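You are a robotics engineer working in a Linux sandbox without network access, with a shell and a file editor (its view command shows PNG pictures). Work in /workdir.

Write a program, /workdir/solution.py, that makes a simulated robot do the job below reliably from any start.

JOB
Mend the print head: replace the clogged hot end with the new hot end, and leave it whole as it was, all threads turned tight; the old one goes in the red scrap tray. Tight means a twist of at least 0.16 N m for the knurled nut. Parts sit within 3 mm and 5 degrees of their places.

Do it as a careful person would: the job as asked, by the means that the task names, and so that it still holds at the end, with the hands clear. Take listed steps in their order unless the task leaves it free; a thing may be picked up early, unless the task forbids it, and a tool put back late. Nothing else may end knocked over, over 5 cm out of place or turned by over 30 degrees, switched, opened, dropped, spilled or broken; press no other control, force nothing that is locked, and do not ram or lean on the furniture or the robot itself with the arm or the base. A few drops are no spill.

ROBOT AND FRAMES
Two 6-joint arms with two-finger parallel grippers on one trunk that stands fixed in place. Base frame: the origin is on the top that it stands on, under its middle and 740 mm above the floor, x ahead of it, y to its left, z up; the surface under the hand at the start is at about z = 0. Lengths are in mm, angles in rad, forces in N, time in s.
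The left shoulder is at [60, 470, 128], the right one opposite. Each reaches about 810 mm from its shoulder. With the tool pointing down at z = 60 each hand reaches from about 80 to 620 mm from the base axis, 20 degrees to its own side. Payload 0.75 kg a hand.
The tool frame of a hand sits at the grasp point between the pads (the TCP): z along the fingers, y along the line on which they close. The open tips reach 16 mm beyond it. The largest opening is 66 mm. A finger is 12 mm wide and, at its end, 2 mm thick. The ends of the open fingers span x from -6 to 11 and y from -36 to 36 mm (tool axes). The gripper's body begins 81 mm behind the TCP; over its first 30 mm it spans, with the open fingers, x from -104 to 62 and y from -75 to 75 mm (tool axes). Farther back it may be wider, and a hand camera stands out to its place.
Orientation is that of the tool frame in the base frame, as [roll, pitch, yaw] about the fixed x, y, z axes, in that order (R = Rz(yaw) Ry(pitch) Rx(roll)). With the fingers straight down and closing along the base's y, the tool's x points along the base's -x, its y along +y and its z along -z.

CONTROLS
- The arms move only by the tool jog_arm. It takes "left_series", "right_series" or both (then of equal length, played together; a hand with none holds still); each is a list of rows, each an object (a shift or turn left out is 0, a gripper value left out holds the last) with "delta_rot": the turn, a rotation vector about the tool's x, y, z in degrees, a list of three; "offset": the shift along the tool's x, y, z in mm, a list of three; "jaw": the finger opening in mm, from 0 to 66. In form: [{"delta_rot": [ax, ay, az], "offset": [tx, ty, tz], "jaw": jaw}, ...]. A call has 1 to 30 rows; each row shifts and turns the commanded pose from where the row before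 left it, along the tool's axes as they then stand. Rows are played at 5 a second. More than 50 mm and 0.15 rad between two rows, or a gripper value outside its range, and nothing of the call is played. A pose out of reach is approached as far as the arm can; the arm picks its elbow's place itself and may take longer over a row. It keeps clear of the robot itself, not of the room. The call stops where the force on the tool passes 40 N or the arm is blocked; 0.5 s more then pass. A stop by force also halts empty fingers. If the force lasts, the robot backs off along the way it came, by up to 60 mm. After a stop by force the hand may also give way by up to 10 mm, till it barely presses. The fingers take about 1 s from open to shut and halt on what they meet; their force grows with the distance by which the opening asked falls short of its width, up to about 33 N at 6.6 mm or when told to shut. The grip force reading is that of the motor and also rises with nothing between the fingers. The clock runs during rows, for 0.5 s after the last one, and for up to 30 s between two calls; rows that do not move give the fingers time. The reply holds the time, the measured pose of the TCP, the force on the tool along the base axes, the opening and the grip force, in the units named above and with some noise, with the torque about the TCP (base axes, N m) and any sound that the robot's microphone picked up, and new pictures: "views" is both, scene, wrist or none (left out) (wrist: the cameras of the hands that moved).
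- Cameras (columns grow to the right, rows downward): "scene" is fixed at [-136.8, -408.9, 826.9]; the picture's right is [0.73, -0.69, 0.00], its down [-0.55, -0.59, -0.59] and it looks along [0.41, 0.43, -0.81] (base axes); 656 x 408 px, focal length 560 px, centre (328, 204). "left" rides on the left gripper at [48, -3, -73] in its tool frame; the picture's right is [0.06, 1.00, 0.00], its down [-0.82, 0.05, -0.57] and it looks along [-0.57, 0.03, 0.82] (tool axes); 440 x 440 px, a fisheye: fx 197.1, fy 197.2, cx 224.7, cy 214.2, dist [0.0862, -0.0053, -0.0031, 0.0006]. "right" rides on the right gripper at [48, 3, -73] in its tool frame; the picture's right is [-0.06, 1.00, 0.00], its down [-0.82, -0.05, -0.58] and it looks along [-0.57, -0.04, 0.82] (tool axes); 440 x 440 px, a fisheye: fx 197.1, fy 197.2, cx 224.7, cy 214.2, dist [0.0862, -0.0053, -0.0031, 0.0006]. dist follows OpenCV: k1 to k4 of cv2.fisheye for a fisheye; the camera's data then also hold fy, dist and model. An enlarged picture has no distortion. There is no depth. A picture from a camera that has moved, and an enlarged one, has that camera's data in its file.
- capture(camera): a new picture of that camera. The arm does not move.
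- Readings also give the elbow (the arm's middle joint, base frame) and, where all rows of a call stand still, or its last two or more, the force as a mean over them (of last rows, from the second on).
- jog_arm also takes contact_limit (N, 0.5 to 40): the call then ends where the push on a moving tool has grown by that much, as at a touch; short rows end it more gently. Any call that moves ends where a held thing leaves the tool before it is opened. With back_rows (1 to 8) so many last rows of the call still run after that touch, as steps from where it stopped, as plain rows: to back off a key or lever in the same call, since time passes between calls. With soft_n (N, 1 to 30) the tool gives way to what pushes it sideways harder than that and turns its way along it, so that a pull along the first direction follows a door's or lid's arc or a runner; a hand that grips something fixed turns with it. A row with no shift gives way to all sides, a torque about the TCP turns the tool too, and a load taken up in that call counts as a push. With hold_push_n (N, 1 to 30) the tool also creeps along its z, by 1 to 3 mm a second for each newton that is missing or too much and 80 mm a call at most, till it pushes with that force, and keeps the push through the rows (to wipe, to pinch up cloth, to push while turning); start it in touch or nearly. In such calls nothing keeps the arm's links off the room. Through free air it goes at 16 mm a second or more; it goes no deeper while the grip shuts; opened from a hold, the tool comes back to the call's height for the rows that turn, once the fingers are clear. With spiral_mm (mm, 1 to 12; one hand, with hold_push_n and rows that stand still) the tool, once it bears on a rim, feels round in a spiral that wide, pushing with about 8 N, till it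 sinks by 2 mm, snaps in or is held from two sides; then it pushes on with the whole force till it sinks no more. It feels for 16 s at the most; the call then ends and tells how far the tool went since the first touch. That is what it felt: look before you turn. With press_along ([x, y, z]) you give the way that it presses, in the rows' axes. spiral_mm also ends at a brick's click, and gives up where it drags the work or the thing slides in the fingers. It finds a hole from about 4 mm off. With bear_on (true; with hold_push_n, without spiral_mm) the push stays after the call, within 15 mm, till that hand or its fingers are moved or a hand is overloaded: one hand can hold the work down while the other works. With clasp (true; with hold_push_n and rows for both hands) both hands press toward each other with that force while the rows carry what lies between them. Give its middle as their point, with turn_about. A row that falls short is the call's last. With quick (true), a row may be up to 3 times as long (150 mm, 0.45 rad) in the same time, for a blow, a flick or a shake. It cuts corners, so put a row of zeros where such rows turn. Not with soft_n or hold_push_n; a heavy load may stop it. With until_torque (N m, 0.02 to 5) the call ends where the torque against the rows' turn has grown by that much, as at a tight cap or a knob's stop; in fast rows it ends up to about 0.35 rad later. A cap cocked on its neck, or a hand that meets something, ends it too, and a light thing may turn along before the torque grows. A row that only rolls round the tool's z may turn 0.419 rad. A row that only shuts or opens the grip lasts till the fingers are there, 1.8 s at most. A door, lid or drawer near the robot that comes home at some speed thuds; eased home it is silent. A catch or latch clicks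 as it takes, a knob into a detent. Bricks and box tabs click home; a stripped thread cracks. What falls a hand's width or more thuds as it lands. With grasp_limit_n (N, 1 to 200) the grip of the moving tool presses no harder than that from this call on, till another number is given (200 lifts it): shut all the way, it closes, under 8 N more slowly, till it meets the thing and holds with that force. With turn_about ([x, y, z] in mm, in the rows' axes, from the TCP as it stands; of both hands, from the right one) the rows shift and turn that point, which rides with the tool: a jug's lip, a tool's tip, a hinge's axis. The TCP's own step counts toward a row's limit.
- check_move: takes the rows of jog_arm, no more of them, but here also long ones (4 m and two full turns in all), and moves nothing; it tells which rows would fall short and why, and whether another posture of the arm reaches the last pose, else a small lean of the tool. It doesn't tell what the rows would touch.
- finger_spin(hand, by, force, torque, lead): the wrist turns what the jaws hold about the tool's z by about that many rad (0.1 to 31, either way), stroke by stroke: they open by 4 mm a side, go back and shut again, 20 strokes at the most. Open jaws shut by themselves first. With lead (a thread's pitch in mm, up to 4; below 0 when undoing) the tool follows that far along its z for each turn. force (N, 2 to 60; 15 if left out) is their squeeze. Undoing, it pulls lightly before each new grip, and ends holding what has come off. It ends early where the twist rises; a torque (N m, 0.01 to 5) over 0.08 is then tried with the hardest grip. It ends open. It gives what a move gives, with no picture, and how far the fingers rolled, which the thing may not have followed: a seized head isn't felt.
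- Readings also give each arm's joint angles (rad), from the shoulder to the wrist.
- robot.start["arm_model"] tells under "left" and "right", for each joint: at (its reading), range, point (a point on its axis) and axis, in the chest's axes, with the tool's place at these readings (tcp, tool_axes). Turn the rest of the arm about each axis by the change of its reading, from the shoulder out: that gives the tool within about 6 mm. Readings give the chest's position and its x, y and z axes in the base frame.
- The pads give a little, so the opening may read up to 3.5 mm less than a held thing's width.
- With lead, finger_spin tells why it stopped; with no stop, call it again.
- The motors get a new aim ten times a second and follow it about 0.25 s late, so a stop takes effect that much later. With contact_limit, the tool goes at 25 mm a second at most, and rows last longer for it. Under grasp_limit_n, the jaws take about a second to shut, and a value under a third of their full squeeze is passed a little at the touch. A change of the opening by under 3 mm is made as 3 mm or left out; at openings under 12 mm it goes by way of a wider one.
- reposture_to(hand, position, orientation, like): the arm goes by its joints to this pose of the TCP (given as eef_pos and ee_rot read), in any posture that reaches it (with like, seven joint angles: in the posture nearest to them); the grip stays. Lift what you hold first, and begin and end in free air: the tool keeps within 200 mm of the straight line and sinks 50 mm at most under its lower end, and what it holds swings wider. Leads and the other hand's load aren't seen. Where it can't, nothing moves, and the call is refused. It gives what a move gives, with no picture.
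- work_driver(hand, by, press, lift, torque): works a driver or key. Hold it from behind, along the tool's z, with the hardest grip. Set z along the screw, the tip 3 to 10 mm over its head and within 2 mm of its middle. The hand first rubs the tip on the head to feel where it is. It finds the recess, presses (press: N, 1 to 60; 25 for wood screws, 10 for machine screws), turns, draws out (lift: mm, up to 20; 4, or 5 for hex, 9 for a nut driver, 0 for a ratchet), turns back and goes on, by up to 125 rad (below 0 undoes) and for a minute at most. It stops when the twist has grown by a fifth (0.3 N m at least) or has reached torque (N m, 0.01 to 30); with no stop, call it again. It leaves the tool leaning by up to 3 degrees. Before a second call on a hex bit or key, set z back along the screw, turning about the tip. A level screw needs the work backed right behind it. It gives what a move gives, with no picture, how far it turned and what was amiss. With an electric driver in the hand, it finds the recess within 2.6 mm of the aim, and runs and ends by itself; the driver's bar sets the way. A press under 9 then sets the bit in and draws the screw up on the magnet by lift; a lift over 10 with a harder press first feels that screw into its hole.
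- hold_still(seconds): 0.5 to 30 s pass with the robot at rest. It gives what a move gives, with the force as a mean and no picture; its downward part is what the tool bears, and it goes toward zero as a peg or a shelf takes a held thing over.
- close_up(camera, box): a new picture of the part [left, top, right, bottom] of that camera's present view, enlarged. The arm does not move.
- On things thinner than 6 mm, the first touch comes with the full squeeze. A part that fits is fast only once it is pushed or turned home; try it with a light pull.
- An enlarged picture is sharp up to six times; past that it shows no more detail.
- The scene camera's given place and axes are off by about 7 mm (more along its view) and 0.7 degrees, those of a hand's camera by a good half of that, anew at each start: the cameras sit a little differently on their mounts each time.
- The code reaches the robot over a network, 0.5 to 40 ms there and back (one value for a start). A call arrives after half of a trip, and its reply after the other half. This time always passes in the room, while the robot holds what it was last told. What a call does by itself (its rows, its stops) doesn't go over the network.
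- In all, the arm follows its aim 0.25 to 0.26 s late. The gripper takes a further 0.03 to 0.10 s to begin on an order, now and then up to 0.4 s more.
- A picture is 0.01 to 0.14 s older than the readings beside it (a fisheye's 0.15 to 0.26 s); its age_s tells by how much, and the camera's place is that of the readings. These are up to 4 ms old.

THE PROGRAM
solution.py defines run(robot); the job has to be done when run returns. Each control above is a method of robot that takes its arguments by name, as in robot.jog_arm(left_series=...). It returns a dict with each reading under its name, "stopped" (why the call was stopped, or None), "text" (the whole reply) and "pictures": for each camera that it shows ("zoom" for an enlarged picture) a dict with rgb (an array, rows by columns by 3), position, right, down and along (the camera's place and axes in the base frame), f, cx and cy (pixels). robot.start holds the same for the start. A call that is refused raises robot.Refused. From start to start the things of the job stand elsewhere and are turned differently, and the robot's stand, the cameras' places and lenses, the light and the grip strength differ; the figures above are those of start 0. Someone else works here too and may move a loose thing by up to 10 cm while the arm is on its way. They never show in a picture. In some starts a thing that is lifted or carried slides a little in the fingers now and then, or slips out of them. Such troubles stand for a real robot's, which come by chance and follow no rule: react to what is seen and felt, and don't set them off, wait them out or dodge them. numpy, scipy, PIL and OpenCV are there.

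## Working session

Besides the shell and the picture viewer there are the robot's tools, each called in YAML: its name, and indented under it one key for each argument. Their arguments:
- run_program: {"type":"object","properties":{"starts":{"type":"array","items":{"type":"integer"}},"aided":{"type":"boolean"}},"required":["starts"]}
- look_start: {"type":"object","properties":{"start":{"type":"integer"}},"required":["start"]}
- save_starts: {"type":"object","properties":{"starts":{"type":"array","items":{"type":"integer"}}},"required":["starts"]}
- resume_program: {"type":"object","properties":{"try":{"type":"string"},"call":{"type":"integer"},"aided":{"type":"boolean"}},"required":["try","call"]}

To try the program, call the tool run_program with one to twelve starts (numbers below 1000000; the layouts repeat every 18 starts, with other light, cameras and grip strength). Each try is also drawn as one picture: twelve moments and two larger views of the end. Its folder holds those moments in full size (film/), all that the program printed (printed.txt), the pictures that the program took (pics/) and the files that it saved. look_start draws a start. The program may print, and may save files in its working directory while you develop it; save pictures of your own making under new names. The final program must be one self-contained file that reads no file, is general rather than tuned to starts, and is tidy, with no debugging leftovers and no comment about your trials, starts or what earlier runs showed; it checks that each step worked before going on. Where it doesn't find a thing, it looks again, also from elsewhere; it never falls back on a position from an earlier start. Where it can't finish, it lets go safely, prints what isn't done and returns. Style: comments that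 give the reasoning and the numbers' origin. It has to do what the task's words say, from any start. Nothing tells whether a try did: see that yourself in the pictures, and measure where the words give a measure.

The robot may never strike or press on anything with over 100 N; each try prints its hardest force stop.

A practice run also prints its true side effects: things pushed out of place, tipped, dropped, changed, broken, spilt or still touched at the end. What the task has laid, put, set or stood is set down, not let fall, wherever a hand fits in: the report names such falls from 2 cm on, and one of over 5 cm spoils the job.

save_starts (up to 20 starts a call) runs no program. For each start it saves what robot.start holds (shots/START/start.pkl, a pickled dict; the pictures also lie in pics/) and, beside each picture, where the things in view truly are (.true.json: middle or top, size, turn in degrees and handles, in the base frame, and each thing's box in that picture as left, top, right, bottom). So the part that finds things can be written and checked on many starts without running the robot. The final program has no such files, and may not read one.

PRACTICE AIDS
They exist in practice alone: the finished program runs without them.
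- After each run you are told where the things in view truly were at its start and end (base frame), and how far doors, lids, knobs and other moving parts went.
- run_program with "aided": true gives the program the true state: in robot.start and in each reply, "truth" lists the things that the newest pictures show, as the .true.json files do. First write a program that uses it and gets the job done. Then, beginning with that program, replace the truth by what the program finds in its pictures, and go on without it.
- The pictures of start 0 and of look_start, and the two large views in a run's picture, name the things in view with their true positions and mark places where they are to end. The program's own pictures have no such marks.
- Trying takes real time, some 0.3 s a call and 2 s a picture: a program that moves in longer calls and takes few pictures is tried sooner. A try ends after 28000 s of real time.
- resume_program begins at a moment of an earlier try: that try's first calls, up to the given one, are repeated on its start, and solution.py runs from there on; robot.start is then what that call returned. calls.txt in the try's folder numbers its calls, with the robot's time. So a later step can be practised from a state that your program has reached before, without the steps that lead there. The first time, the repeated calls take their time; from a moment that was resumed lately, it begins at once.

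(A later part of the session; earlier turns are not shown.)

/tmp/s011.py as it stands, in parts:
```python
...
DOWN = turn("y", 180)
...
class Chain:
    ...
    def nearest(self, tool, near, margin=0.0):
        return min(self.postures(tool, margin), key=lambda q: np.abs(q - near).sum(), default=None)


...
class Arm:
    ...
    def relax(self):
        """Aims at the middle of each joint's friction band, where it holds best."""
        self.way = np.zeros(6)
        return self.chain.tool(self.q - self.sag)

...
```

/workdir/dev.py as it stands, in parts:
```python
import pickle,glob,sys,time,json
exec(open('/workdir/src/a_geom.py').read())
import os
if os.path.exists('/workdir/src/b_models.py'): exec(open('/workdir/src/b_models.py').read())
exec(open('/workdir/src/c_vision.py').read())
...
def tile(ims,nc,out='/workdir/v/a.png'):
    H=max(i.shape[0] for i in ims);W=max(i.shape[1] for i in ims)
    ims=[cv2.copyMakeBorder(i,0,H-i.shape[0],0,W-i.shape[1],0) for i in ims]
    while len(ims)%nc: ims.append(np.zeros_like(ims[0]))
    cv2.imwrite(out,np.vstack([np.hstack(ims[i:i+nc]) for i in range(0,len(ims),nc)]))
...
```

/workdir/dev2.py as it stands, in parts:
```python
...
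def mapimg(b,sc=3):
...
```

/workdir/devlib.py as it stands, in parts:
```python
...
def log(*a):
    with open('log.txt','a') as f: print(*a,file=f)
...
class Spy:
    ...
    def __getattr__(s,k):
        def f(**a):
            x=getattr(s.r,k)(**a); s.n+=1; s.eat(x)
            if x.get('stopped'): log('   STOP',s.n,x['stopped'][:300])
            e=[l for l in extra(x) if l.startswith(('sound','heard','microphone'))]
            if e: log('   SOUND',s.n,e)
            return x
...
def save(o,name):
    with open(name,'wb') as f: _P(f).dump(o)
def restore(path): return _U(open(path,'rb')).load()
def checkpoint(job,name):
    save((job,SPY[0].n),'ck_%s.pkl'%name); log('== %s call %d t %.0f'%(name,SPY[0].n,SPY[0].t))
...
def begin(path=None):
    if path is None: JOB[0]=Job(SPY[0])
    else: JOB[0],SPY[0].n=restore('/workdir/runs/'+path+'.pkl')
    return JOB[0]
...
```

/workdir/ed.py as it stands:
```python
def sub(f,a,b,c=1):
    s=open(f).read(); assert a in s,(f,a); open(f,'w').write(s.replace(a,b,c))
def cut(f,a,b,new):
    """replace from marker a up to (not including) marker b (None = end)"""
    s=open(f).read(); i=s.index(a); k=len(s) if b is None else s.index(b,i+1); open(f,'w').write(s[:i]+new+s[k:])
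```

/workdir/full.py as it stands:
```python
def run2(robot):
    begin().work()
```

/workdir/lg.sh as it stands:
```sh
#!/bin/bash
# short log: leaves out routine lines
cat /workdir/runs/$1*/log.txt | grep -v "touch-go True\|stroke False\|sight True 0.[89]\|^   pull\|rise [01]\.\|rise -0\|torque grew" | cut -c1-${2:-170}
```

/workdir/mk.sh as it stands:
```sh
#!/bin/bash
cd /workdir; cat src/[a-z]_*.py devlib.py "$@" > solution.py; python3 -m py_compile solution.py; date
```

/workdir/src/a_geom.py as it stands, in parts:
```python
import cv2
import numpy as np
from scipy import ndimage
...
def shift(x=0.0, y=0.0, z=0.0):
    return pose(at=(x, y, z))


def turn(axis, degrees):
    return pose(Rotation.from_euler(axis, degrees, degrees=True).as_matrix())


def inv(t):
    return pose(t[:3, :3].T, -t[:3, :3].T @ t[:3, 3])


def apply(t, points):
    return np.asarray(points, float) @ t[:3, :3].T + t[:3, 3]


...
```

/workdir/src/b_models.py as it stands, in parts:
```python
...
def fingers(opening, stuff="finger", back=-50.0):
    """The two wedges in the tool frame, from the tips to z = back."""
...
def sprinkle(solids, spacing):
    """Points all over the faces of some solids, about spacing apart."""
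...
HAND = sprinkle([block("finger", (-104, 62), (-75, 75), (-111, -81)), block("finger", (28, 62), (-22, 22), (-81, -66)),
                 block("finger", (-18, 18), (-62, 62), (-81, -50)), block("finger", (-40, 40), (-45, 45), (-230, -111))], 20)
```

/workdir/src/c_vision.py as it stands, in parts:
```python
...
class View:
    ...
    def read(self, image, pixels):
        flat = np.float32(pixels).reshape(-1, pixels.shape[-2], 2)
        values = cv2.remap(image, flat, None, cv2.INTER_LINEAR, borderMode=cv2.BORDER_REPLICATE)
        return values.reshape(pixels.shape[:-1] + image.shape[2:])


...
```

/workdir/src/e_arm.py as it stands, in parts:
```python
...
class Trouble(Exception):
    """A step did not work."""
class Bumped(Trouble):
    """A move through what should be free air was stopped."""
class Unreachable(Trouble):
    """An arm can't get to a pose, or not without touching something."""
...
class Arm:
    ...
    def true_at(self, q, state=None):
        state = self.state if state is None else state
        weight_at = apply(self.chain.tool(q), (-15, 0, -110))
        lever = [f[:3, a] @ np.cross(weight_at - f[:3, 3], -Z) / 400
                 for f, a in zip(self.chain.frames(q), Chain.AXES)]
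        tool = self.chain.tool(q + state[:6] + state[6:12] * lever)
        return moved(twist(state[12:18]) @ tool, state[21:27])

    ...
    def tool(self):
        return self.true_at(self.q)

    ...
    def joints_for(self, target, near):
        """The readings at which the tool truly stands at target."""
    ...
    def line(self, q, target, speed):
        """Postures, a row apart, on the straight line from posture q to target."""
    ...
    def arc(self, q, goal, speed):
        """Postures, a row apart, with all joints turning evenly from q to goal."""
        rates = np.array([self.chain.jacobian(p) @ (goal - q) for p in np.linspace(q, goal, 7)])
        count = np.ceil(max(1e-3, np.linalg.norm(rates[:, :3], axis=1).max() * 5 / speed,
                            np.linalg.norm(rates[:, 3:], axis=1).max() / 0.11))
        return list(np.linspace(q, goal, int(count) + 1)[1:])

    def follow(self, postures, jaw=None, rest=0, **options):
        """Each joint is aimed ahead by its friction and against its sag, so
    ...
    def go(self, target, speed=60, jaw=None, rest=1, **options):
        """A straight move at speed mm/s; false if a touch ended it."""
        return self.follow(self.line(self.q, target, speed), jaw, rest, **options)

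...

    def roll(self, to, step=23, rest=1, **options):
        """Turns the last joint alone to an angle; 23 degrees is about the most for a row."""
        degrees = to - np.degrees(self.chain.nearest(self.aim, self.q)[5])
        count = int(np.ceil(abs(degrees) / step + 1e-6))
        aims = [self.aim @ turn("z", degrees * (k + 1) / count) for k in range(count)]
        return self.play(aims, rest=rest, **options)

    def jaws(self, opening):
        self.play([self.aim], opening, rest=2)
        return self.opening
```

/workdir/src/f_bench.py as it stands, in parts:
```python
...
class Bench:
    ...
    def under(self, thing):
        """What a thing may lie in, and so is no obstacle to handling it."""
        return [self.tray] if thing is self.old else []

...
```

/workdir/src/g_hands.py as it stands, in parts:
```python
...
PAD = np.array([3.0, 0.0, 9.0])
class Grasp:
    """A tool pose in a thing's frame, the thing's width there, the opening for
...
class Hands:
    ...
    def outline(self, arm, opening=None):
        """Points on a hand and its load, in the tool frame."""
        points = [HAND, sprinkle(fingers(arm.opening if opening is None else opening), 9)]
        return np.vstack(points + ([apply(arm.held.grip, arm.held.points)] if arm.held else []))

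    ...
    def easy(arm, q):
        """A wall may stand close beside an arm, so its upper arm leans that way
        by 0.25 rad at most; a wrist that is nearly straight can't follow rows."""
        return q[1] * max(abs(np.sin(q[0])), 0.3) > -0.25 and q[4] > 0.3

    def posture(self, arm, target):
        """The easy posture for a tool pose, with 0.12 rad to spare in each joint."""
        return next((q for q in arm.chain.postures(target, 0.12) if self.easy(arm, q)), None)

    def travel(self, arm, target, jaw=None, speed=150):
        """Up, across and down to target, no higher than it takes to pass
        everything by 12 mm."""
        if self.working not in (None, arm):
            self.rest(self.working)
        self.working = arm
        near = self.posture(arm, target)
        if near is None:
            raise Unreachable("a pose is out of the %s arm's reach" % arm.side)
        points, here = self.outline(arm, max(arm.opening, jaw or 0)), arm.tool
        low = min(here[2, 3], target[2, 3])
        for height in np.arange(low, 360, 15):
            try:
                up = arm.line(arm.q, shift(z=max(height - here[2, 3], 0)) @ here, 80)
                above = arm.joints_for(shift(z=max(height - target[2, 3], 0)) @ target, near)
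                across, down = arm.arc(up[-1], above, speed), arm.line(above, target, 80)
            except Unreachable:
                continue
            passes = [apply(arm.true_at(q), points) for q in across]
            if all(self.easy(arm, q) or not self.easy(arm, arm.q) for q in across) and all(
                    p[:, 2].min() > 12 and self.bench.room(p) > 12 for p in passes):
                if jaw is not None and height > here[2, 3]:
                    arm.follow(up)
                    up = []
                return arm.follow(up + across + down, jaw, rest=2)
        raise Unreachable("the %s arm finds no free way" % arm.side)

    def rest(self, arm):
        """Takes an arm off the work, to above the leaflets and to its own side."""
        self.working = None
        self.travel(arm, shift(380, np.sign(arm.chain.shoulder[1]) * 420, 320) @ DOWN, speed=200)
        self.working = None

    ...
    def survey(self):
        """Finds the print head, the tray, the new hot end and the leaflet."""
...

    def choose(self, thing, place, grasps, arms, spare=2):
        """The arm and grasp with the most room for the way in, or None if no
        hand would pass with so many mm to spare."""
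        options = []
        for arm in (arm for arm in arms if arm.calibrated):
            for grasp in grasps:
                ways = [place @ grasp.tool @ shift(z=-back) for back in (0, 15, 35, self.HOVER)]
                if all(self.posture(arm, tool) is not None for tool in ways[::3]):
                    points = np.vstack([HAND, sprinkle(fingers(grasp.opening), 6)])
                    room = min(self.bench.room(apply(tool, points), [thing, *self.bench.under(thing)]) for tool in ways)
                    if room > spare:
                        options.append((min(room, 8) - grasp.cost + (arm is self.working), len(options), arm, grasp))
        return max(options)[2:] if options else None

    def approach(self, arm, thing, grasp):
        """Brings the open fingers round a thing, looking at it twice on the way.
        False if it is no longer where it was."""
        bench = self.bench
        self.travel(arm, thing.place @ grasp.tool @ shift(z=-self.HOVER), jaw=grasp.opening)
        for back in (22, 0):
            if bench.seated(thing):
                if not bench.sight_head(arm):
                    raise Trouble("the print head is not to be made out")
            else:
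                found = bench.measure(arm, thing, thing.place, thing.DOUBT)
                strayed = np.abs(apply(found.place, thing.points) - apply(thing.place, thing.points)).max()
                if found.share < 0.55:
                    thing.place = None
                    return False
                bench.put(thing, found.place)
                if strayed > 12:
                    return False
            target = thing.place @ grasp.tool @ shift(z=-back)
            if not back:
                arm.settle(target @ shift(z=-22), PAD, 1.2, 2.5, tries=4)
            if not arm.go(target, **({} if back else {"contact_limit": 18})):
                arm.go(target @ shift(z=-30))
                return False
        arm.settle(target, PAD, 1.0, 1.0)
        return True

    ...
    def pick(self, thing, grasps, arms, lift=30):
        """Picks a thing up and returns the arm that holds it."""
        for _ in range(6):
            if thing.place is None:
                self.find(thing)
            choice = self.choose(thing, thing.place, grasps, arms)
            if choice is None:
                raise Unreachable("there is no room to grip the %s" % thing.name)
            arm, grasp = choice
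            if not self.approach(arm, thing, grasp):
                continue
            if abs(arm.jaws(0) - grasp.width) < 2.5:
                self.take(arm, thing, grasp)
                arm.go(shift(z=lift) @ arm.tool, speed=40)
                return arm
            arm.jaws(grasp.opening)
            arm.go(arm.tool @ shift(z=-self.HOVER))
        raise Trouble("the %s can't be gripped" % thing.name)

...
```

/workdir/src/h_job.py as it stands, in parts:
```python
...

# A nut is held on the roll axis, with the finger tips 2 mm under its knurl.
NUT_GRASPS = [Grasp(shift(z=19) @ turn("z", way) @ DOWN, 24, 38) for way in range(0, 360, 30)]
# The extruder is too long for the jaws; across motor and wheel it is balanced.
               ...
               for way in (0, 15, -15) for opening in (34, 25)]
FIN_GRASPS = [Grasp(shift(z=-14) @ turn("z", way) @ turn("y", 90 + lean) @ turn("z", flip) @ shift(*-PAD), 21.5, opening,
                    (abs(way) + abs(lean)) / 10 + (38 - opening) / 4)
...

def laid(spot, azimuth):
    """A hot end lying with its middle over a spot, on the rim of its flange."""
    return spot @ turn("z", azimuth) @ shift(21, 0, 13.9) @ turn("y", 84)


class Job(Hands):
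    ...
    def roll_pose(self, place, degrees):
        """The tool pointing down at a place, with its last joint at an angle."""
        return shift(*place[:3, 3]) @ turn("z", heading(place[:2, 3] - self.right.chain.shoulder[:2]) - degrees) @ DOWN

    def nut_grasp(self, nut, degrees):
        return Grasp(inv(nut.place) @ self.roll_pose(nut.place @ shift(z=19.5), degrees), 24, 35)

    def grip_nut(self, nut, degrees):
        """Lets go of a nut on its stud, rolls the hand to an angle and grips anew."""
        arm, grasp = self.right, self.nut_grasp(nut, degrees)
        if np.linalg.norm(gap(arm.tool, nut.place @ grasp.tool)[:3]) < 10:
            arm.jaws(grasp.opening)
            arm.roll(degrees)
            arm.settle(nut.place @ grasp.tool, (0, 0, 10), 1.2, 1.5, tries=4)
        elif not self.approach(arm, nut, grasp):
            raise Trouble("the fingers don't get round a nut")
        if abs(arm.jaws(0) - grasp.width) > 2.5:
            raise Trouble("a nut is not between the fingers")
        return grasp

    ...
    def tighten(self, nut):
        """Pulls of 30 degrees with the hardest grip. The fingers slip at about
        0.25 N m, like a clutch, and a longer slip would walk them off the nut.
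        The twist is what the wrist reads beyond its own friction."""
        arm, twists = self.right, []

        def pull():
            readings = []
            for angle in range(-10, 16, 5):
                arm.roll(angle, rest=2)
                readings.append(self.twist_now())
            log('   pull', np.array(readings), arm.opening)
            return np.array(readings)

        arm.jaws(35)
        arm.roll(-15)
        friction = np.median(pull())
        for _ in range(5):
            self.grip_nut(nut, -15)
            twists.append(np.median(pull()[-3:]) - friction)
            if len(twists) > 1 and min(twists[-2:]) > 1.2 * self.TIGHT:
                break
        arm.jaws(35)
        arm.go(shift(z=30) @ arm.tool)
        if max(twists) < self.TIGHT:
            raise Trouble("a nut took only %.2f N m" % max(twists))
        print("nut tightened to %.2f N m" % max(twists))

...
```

View /workdir/v/a.png

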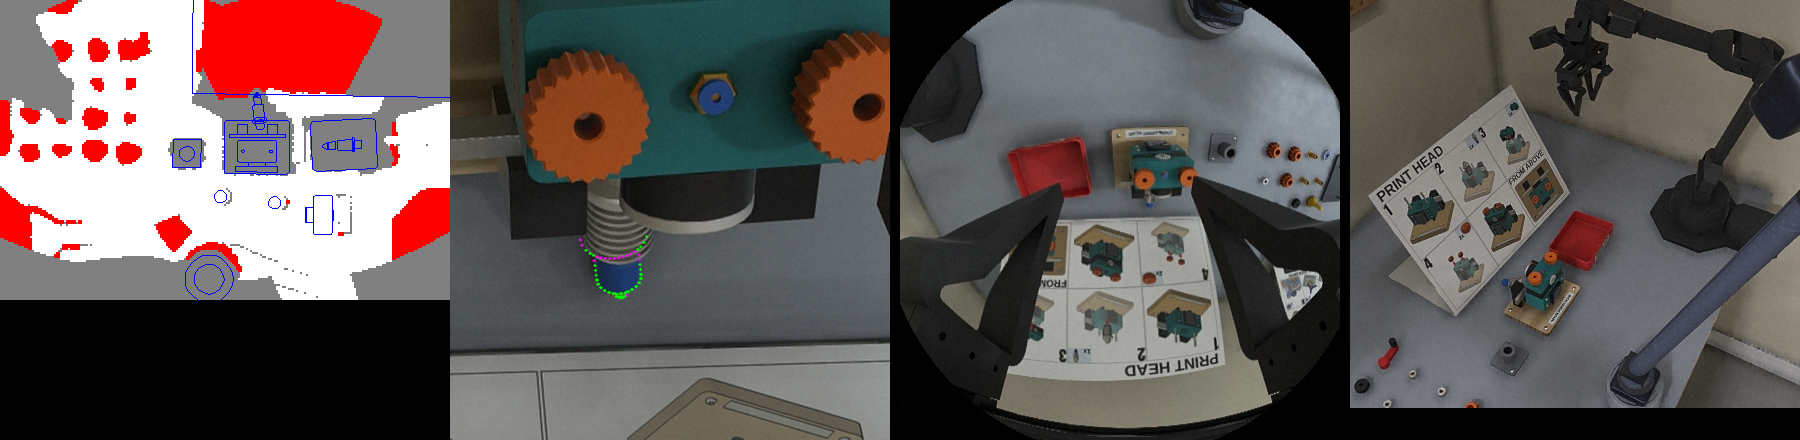

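```bash
cd /workdir
python3 - <<'E'
exec(open('/workdir/ed.py').read())
cut('src/g_hands.py','    def travel(','    def rest(','''    def crossings(self, arm, start, goal, height):
        """Ways from one posture to another, as the postures to pass through:
        directly, or by way of the print head, where there is room to roll."""
        yield [start, goal]
        hub = None if self.bench.head is None else self.posture(arm, shift(z=height) @ self.bench.head @ DOWN)
        if hub is not None:
            yield [start, np.r_[hub[:5], start[5]], np.r_[hub[:5], goal[5]], goal]

    def travel(self, arm, target, jaw=None, speed=150):
        """Up, across and down to target, no higher than it takes to pass
        everything by 12 mm (the trunk by less, if an end is that near to it)."""
        if self.working not in (None, arm):
            self.rest(self.working)
        self.working = arm
        near = self.posture(arm, target)
        if near is None:
            raise Unreachable("a pose is out of the %s arm's reach" % arm.side)
        points, here = self.outline(arm, max(arm.opening, jaw or 0)), arm.tool
        spare = min(12, *(self.bench.room(apply(shift(z=300) @ end, points)) - 3 for end in (here, target)))
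        cramped = not self.easy(arm, arm.q)

        def free(q):
            passing = apply(arm.true_at(q), points)
            return (cramped or self.easy(arm, q)) and passing[:, 2].min() > 12 and self.bench.room(passing) > spare

        for height in np.arange(min(here[2, 3], target[2, 3]), 360, 15):
            try:
                up = arm.line(arm.q, shift(z=max(height - here[2, 3], 0)) @ here, 80)
                above = arm.joints_for(shift(z=max(height - target[2, 3], 0)) @ target, near)
                down = arm.line(above, target, 80)
            except Unreachable:
                continue
            for stops in self.crossings(arm, up[-1], above, height):
                across = [q for a, b in zip(stops, stops[1:]) for q in arm.arc(a, b, speed)]
                if all(map(free, across)):
                    if jaw is not None and height > here[2, 3]:
                        arm.follow(up)
                        up = []
                    return arm.follow(up + across + down, jaw, rest=2)
        raise Unreachable("the %s arm finds no free way" % arm.side)

''')
cut('src/g_hands.py','    def choose(','    def approach(','''    def way_in(self, arm, thing, place, grasp):
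        """The least room that a hand has on its way to a grasp; none if the arm
        doesn't reach. The finger tips may come within a millimetre of the table."""
        ways = [place @ grasp.tool @ shift(z=-back) for back in (0, 15, 35, self.HOVER)]
        if any(self.posture(arm, tool) is None for tool in ways[::3]):
            return -np.inf
        points = np.vstack([apply(tool, hand_points(grasp.opening)) for tool in ways])
        return min(self.bench.room(points, [thing, *self.bench.under(thing)]), 2 * points[:, 2].min())

    def choose(self, thing, place, grasps, arms, spare=2):
        """The arm and grasp with the most room (up to 8 mm) for their cost, or
        None if no hand would pass with so many mm to spare."""
        best, choice = -np.inf, None
        for grasp in sorted(grasps, key=lambda g: g.cost):
            for arm in (arm for arm in arms if arm.calibrated):
                worth = (arm is self.working) - grasp.cost
                if worth + 8 > best:
                    room = self.way_in(arm, thing, place, grasp)
                    if room > spare and worth + min(room, 8) > best:
                        best, choice = worth + min(room, 8), (arm, grasp)
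        return choice

''')
sub('src/g_hands.py','''                if strayed > 12:
''','''                if strayed > 12 or self.way_in(arm, thing, thing.place, grasp) < 0.5:
''')
sub('src/g_hands.py','''        points = [HAND, sprinkle(fingers(arm.opening if opening is None else opening), 9)]
        return np.vstack(points + ([apply(arm.held.grip, arm.held.points)] if arm.held else []))''','''        points = hand_points(round(arm.opening if opening is None else opening))
        return np.vstack([points, apply(arm.held.grip, arm.held.points)]) if arm.held else points''')
sub('src/g_hands.py','''            if choice is None:
                raise Unreachable("there is no room to grip the %s" % thing.name)
''','''            if choice is None:
                raise Unreachable("there is no room to grip the %s" % thing.name)
''')
sub('src/g_hands.py','arm.go(shift(z=lift) @ arm.tool, speed=40)\n                return arm','''if not arm.go(shift(z=lift) @ arm.tool, speed=40, contact_limit=25):
                    raise Bumped("the %s is caught on something" % thing.name)
                return arm''')
s=open('src/b_models.py').read()
s+='''

@functools.lru_cache(None)
def hand_points(opening):
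    return np.vstack([HAND, sprinkle(fingers(opening), 7)])
'''
open('src/b_models.py','w').write(s)
sub('src/a_geom.py','import cv2\n','import functools\n\nimport cv2\n')
cut('src/h_job.py','FIN_GRASPS = [','def laid','''# Round the middle of the fins, their lower end or the sock; tilted across and
# along the hot end as far as it takes to keep the hand off its neighbours.
FIN_GRASPS = [Grasp(shift(z=along) @ turn("z", way) @ turn("y", 90 + lean) @ turn("z", flip) @ shift(*-PAD) @ shift(z=-back),
                    width, width + play, cost + (abs(way) + abs(lean)) / 10 + (16 - play) / 4)
              for along, width, back, cost in ((-14, 21.5, 0, 0), (-23, 21.5, 0, 1), (-43, 14.5, 1.5, 4))
              for way in (0, 12, -12, 24, -24) for lean in (0, 8, -8, 16, -16, 24, -24, 32, -32)
              for flip in (0, 180) for play in (16, 9)]


''')
sub('src/h_job.py','with the finger tips 2 mm under its knurl','with the finger tips 1 mm over the lower edge of\n# its knurl: they then pass over the tube coupler on the extruder')
sub('src/h_job.py','Grasp(shift(z=19) @ turn("z", way) @ DOWN, 24, 38)','Grasp(shift(z=21.5) @ turn("z", way) @ DOWN, 24, 38)')
sub('src/h_job.py','''    def nut_grasp(self, nut, degrees):
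        return Grasp(inv(nut.place) @ self.roll_pose(nut.place @ shift(z=19.5), degrees), 24, 35)

    def grip_nut(self, nut, degrees):
        """Lets go of a nut on its stud, rolls the hand to an angle and grips anew."""
        arm, grasp = self.right, self.nut_grasp(nut, degrees)
''','''    def grip_nut(self, nut, degrees, ahead=0.5):
        """Lets go of a nut on its stud, rolls the hand to an angle and grips anew,
        with the nut some way ahead of the roll axis, toward the pads' middle."""
        arm = self.right
        grasp = Grasp(inv(nut.place) @ self.roll_pose(nut.place @ shift(z=22), degrees) @ shift(-ahead), 24, 36)
''')
sub('src/h_job.py','''            arm.roll(degrees)
''','''            arm.roll(degrees)
            log('   drift', (arm.tool @ inv(grasp.tool))[:3, 3] - nut.place[:3, 3])
''')
sub('src/h_job.py','''        if abs(arm.jaws(0) - grasp.width) > 2.5:
            raise Trouble("a nut is not''','''        arm.relax()
        if abs(arm.jaws(0) - grasp.width) > 2.5:
            raise Trouble("a nut is not''')
sub('src/h_job.py','self.grip_nut(nut, -15)','self.grip_nut(nut, -15, ahead=2)')
sub('src/e_arm.py','''    def roll(self''','''    def relax(self):
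        """Takes back half of the lead against friction; a joint that keeps it
        all creeps on by some millimetres while the hand rolls."""
        self.play([self.chain.tool(self.chain.nearest(self.aim, self.q) - 0.5 * self.way * self.FRICTION)])
        self.way = 0.5 * self.way

    def roll(self''')
sub('devlib.py',"log('   STOP',s.n,x['stopped'][:300])","log('   STOP',s.n,x['stopped'][:300],x.get('right_force'),x.get('right_wrist_torque'))")
E
cat > exp.py <<'E'
def run2(robot):
    j=begin(); j.survey(); checkpoint(j,'s1'); save(robot.truth,'truth.pkl')
E
./mk.sh exp.py; python3 - <<'E'
exec(open('/workdir/dev2.py').read())
ims=[]
for k in range(1,6):
    j,n=restore('/workdir/runs/027_start16/ck_s%d.pkl'%k); ims.append(mapimg(j.bench,2))
tile(ims,3)
E
```

```text
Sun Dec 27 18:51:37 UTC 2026
```

View /workdir/v/a.png

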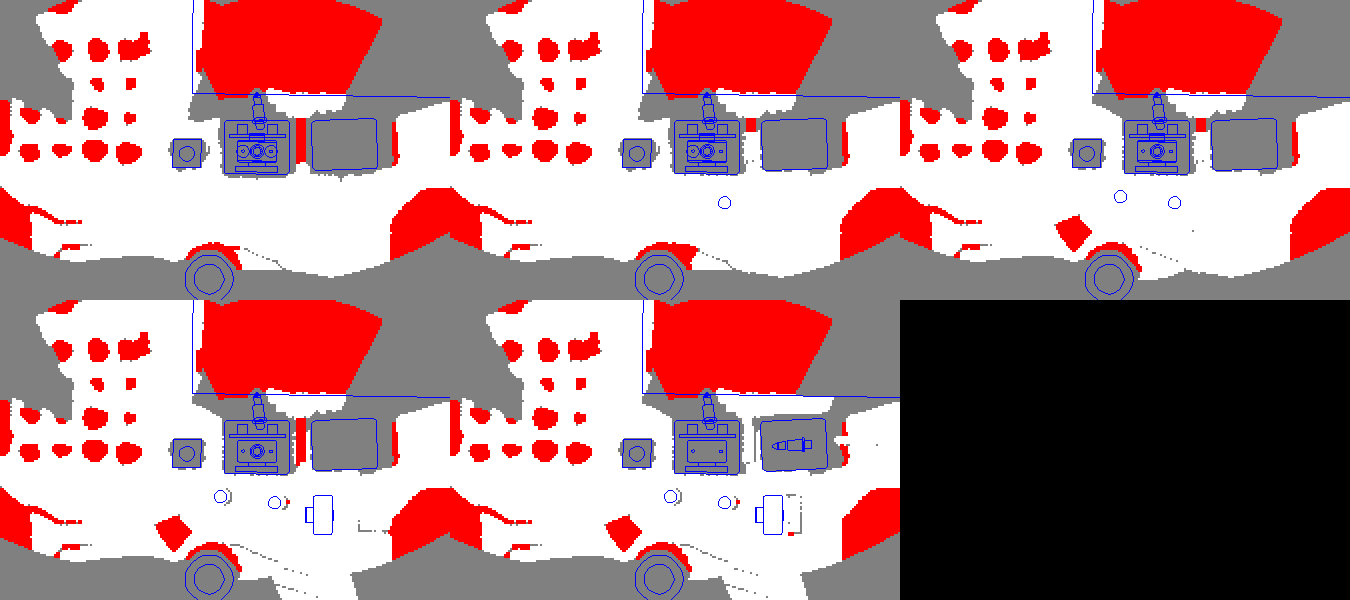

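```bash
cd /workdir && ls && wc -l src/* && cat mk.sh && cat exp.py && cat full.py && cat devlib.py && cat lg.sh && nproc && free -g
```

```text
__pycache__
ba0.py
cams0.pkl
dev.py
dev2.py
devlib.py
ed.py
exp.py
fit1.pkl
fit2.pkl
fit3.pkl
full.py
grid.py
lg.sh
lib0.py
mk.sh
mont.py
paramfit.py
pics
plot.py
runs
shots
show.py
solution.py
src
start0
t1.py
t10.py
t11.py
t12.py
t13.py
t14.py
t14b.py
t15.py
t2.py
t3.py
t4.py
t5.py
t6.py
t7.py
t8.py
t9.py
v
  129 src/a_geom.py
   95 src/b_models.py
  230 src/c_vision.py
   76 src/d_kin.py
  273 src/e_arm.py
  270 src/f_bench.py
  301 src/g_hands.py
  372 src/h_job.py
 1746 total
#!/bin/bash
cd /workdir; cat src/[a-z]_*.py devlib.py "$@" > solution.py; python3 -m py_compile solution.py; date
def run2(robot):
    j=begin(); j.survey(); checkpoint(j,'s1'); save(robot.truth,'truth.pkl')
def run2(robot):
    begin().work()

import pickle,io,time
np.set_printoptions(precision=2,suppress=True,linewidth=200)
def log(*a):
    with open('log.txt','a') as f: print(*a,file=f)
def deg6(v): return np.r_[v[:3],np.degrees(v[3:])]
def extra(r): return [l[:300] for l in r['text'].split('\n') if not l.startswith(('left','right','chest','time'))]
class Spy:
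    def __init__(s,r): s.r=r; s.n=0; s.start=r.start; s.Refused=r.Refused; s.truth={}; s.t=0; s.eat(r.start)
    def eat(s,x):
        s.t=x.get('time',s.t)
        if x.get('truth'): s.last=x['truth']
        for t in x.get('truth') or []: s.truth[t['name']]=t
    def __getattr__(s,k):
        def f(**a):
            x=getattr(s.r,k)(**a); s.n+=1; s.eat(x)
            if x.get('stopped'): log('   STOP',s.n,x['stopped'][:300],x.get('right_force'),x.get('right_wrist_torque'))
            e=[l for l in extra(x) if l.startswith(('sound','heard','microphone'))]
            if e: log('   SOUND',s.n,e)
            return x
        return f
_print=print
def print(*a,**k):
    if 'file' in k: return _print(*a,**k)
    _print(*a); log('PRINT',SPY[0].n,*a)
SPY=[None]; VERB=[0]
class _P(pickle.Pickler):
    def persistent_id(s,o):
        if isinstance(o,Spy): return 'robot'
        if isinstance(o,type) and globals().get(o.__name__) is o and o.__module__==Arm.__module__: return o.__name__
class _U(pickle.Unpickler):
    def persistent_load(s,n): return SPY[0] if n=='robot' else globals()[n]
def save(o,name):
    with open(name,'wb') as f: _P(f).dump(o)
def restore(path): return _U(open(path,'rb')).load()
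def checkpoint(job,name):
    save((job,SPY[0].n),'ck_%s.pkl'%name); log('== %s call %d t %.0f'%(name,SPY[0].n,SPY[0].t))
FITS=[]
_fit=fit
def fit(view,solids,guess,doubt,others=(),search=0,reaches=(12,8,5,3,3)):
    f=_fit(view,solids,guess,doubt,others,search,reaches)
    FITS.append((SPY[0].n if SPY[0] else 0,view,solids,guess,doubt,others,search,f.place.copy(),f.share,f.count)); return f
def dump():
    V={}
    for e in FITS: V.setdefault(id(e[1]),{k:v for k,v in e[1].__dict__.items() if k not in ('smooth','tones')})
    save([(e[0],V[id(e[1])])+e[2:] for e in FITS],'fits.pkl')
def trace(cls,name,fn):
    o=getattr(cls,name)
    def f(s,*a,**k):
        pre=fn(s,a,k,None,True); r=o(s,*a,**k); m=fn(s,a,k,(pre,r),False)
        if m: log('  %d'%SPY[0].n,m)
        return r
    setattr(cls,name,f)
def _sight(s,a,k,x,pre):
    if pre: return a[0].tool
    return 'sight %s %.2f n%d %s'%(x[1],FITS[-1][-2],FITS[-1][-1],deg6(gap(x[0],a[0].tool)).round(1))
trace(Bench,'sight_head',_sight)
def _meas(s,a,k,x,pre):
    if not pre: return 'measure %s %.2f n%d %s'%(a[1].name,x[1].share,x[1].count,deg6(gap(a[2],x[1].place)).round(1))
trace(Bench,'measure',_meas)
def _grip(s,a,k,x,pre):
    if pre: return a[0].held.grip
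    return 'grip %.2f n%d %s'%(FITS[-1][-2],FITS[-1][-1],deg6(gap(x[0],a[0].held.grip)).round(1))
trace(Hands,'check_grip',_grip)
def _go(s,a,k,x,pre):
    if not pre and ('contact_limit' in k or VERB[0]): return 'touch-go %s miss %s F %s'%(x[1],deg6(gap(a[0],s.tool)).round(1),s.force)
trace(Arm,'go',_go)
def _settle(s,a,k,x,pre):
    if pre: return SPY[0].n
    if not x[1] or VERB[0]: return 'settle %s %d %s'%(x[1],SPY[0].n-x[0],(apply(s.tool,a[1])-apply(a[0],a[1])).round(1))
trace(Arm,'settle',_settle)
JOB=[None]
def begin(path=None):
    if path is None: JOB[0]=Job(SPY[0])
    else: JOB[0],SPY[0].n=restore('/workdir/runs/'+path+'.pkl')
    return JOB[0]
def run(robot):
    SPY[0]=robot=Spy(robot)
    try: run2(robot)
    except Exception as e:
        import traceback; log(traceback.format_exc()[-900:]); print('CRASH',repr(e)); checkpoint(JOB[0],'crash')
    finally: dump()
#!/bin/bash
# short log: leaves out routine lines
cat /workdir/runs/$1*/log.txt | grep -v "touch-go True\|stroke False\|sight True 0.[89]\|^   pull\|rise [01]\.\|rise -0\|torque grew" | cut -c1-${2:-170}
2
               total        used        free      shared  buff/cache   available
Mem:               3           0           3           0           0           3
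Swap:              0           0           0
```

```bash
cd /workdir && cat src/a_geom.py src/b_models.py
```

```text
import functools

import cv2
import numpy as np
from scipy import ndimage
from scipy.spatial.transform import Rotation

# ---------------------------------------------------------------------------
# Frames. A pose is a 4 x 4 matrix in millimetres; angles in code are degrees
# unless a name says otherwise.
# ---------------------------------------------------------------------------


def pose(rot=None, at=(0, 0, 0)):
    t = np.eye(4)
    if rot is not None:
        t[:3, :3] = rot
    t[:3, 3] = at
    return t


def shift(x=0.0, y=0.0, z=0.0):
    return pose(at=(x, y, z))


def turn(axis, degrees):
    return pose(Rotation.from_euler(axis, degrees, degrees=True).as_matrix())


def inv(t):
    return pose(t[:3, :3].T, -t[:3, :3].T @ t[:3, 3])


def apply(t, points):
    return np.asarray(points, float) @ t[:3, :3].T + t[:3, 3]


def twist(six):
    """The pose for a shift (mm) followed by a rotation vector (rad)."""
    return pose(Rotation.from_rotvec(six[3:]).as_matrix(), six[:3])


def untwist(t):
    return np.r_[t[:3, 3], Rotation.from_matrix(t[:3, :3]).as_rotvec()]


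def gap(a, b):
    """Shift and rotation vector, along the outer axes, that take pose a to b."""
    return np.r_[b[:3, 3] - a[:3, 3], Rotation.from_matrix(b[:3, :3] @ a[:3, :3].T).as_rotvec()]


def moved(t, six):
    """The inverse of gap: pose t shifted and turned along the outer axes."""
    return pose(Rotation.from_rotvec(six[3:]).as_matrix() @ t[:3, :3], t[:3, 3] + six[:3])


def unit(v):
    return v / np.linalg.norm(v, axis=-1, keepdims=True)


def heading(v):
    return np.degrees(np.arctan2(v[1], v[0]))


def wrap(degrees):
    return (degrees + 180.0) % 360.0 - 180.0


def angle_between(a, b):
    return np.degrees(np.arccos(np.clip(unit(a) @ unit(b), -1, 1)))


def spread(mm, degrees):
    """Standard deviations of a pose: three shifts and three turns."""
    return np.r_[np.broadcast_to(mm, 3), np.radians(np.broadcast_to(degrees, 3))]


class Solid:
    """A convex solid of one material, lofted between two like polygons."""

    def __init__(self, stuff, foot, top, traced=True):
        self.stuff, self.traced = stuff, traced
        foot, top = np.array(foot, float), np.array(top, float)
        n = len(foot)
        self.corners = np.vstack([foot, top])
        self.middle = self.corners.mean(0)
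        this, after = np.arange(n), (np.arange(n) + 1) % n
        cap = np.cross(foot[n // 3] - foot[0], foot[2 * n // 3 + (n == 4)] - foot[0])
        normals = unit(np.vstack([np.cross(foot[after] - foot, top - foot), cap, cap]))
        on_face = np.vstack([foot, foot[0], top[0]])
        self.normals = normals * np.sign(np.sum(normals * (on_face - self.middle), 1))[:, None]
        self.offsets = np.sum(self.normals * on_face, 1)
        # Each edge: its two corners and the two faces that meet in it.
        self.edges = np.vstack([np.c_[this, after, this, np.full(n, n)],
                                np.c_[this + n, after + n, this, np.full(n, n + 1)],
                                np.c_[after, after + n, this, after]])

    def depth(self, eye, rays):
        """How far along each ray the solid begins; infinite for a miss."""
        slope = rays @ self.normals.T
        with np.errstate(divide="ignore", invalid="ignore"):
            reach = (self.offsets - self.normals @ eye) / slope
        enter = np.where(slope < 0, reach, -np.inf).max(1)
        leave = np.where(slope >= 0, reach, np.inf).min(1)
        return np.where((enter < leave) & (enter > 0), enter, np.inf)

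    def outline(self, eye):
        """Corner pairs of the edges that bound the solid as seen from eye."""
        seen = self.normals @ eye > self.offsets
        return self.edges[seen[self.edges[:, 2]] != seen[self.edges[:, 3]], :2]


def block(stuff, xs, ys, zs, corner=0.0, traced=True):
    """A box whose upright edges are rounded with the radius corner."""
    plan = []
    for k, (x, y) in enumerate([(xs[1] - corner, ys[1] - corner), (xs[0] + corner, ys[1] - corner),
                                (xs[0] + corner, ys[0] + corner), (xs[1] - corner, ys[0] + corner)]):
        for a in np.radians(90 * k + np.linspace(0, 90, 4 if corner else 1)):
            plan.append((x + corner * np.cos(a), y + corner * np.sin(a)))
    return Solid(stuff, *[[(x, y, z) for x, y in plan] for z in zs], traced)


def rod(stuff, radius, zs, place=np.eye(4), traced=True):
    """A cylinder along the z of place; two radii make it a cone."""
    a = np.linspace(0, 2 * np.pi, 24, endpoint=False)
    rings = [apply(place, np.c_[r * np.cos(a), r * np.sin(a), np.full(24, z)])
             for r, z in zip(np.broadcast_to(radius, 2), zs)]
    return Solid(stuff, *rings, traced)


# ---------------------------------------------------------------------------
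# The parts, as measured on enlarged pictures from all sides. The print head's
# frame lies on the table under the hot end's axis, x toward the rail.
# ---------------------------------------------------------------------------

# Colours as they look beside a table of grey level 140.
COLOUR = dict(table=(140, 140, 140), wood=(165, 135, 95), label=(205, 205, 205), teal=(35, 95, 90),
              orange=(200, 90, 28), red=(160, 40, 40), blue=(45, 75, 140), brass=(190, 135, 50),
              metal=(185, 185, 185), shiny=(160, 160, 160),
              grey=(110, 110, 112), burnt=(60, 50, 42), black=(35, 35, 35), finger=(38, 38, 38))
# How far (mm) teeth and fins make an outline stray from its model's.
ROUGH = dict(orange=0.5)
PIXEL_MIDDLE = 0.5
FISHEYE_RADIUS = 228
LENS_GAMMA = 1.0
ALONG_X = turn("y", 90)

FRAME = [block("wood", (-45, 62), (-65, 65), (0, 12), 6),
         block("label", (-41.5, -30.5), (-42, 42), (11, 12.2)),
         block("teal", (-22, 22), (-39, 39), (38, 76), 4),
         block("black", (-30, -22), (-16.4, 16.4), (40.5, 74.5)),
         block("black", (34, 54), (20, 40), (12, 70)),
         block("black", (34, 54), (-40, -20), (12, 70)),
         block("metal", (28, 34), (-56, 56), (48, 62))]
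DECK = 76.0
EXTRUDER = [block("black", (-19, 19), (-39, 39), (0, 18.5), 4),
            block("teal", (-19, 19), (-39, 39), (18.5, 33), 4),
            rod("black", 15.4, (19, 31.7), shift(z=17) @ ALONG_X),
            rod("metal", 15.4, (31.7, 35.2), shift(z=17) @ ALONG_X),
            rod("metal", 9.6, (-21, -19), shift(z=20.2) @ ALONG_X)]
NUT = [rod("orange", 12.1, (5, 15))]
# A hot end's frame lies under its flange, z toward the neck.
HOT_END = [rod("brass", (1, 3.5), (-59, -55.8)), rod("brass", 3.5, (-55.8, -52.5)),
           rod("blue", (5.3, 7.4), (-52.5, -49.9)), rod("blue", 7.4, (-49.9, -36.2)),
           rod("shiny", 10.8, (-30, 0)), rod("shiny", 14, (0, 3)), rod("shiny", 8, (3, 17))]
CLOGGED = [rod("black", (2, 7.4), (-60, -49.9)), rod("black", 7.4, (-49.9, -35.2)), rod("burnt", 10.8, (-29.4, 0)),
           rod("shiny", 14, (0, 3)), rod("burnt", 8, (3, 17))]
TRAY = [block("red", (-65, 65), (-50, 50), (0, 32), 8)]
# Only to be kept clear of: the studs, the screwed-down stand beside the head,
# and the robot's own trunk (in the base frame).
STUD, STUD_TOP, THREAD, PITCH = 28.0, 116.0, 5.0, 0.8
FRAME += [rod("shiny", 2.5, (DECK, STUD_TOP), shift(y=side * STUD), traced=False) for side in (1, -1)]
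STAND = [block("grey", (-34, 22), (112, 168), (0, 6)), rod("grey", 15, (6, 33), shift(-6, 140))]
TRUNK = [rod("black", 48, (0, 70)), rod("black", 30, (70, 700))]


def placed(solids, place):
    return [Solid(s.stuff, *np.split(apply(place, s.corners), 2), s.traced) for s in solids]


def fingers(opening, stuff="finger", back=-50.0):
    """The two wedges in the tool frame, from the tips to z = back."""
    wedges = []
    for side in (1, -1):
        rings = []
        for z in (16.0, back):
            t = (16 - z) / 30
            inner, outer = side * (opening / 2 + 3 * t), side * (opening / 2 + 1.6 + 13.9 * t)
            rings.append([(-1.4 - 10.9 * t, inner, z), (8.6 + 5.8 * t, inner, z),
                          (8.6 + 5.8 * t, outer, z), (-1.4 - 10.9 * t, outer, z)])
        wedge = Solid(stuff, *rings)
        wedge.edges = wedge.edges[wedge.edges[:, 3] != 5]
        wedges.append(wedge)
    return wedges


# What else of the hand its own camera sees: the finger roots and the rail.
PALM = [block("finger", (-40, 14), (-90, 90), (-110, -50))]



def sprinkle(solids, spacing):
    """Points all over the faces of some solids, about spacing apart."""
    points = []
    for solid in solids:
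        foot, top = np.split(solid.corners, 2)
        ring = np.linspace(0, len(foot), int(np.linalg.norm(np.roll(foot, 1, 0) - foot, axis=1).sum() / spacing) + 4)
        ring = np.r_[ring, np.arange(4)] if len(foot) == 4 else ring
        foot, top = [np.stack([np.interp(ring, np.arange(len(r)), c, period=len(r)) for c in r.T], 1) for r in (foot, top)]
        points += list(np.linspace(foot, top, int(np.linalg.norm(top - foot, axis=1).max() / spacing) + 2))
        for end in (foot, top):
            rings = int(np.linalg.norm(end - end.mean(0), axis=1).max() / spacing)
            points += list(np.linspace(end, end.mean(0, keepdims=True), rings + 2)[1:-1])
    return np.vstack(points)


# The gripper's body as the robot's data give it, the camera, and the wrist.
HAND = sprinkle([block("finger", (-104, 62), (-75, 75), (-111, -81)), block("finger", (28, 62), (-22, 22), (-81, -66)),
                 block("finger", (-18, 18), (-62, 62), (-81, -50)), block("finger", (-40, 40), (-45, 45), (-230, -111))], 20)


@functools.lru_cache(None)
def hand_points(opening):
    return np.vstack([HAND, sprinkle(fingers(opening), 7)])
```

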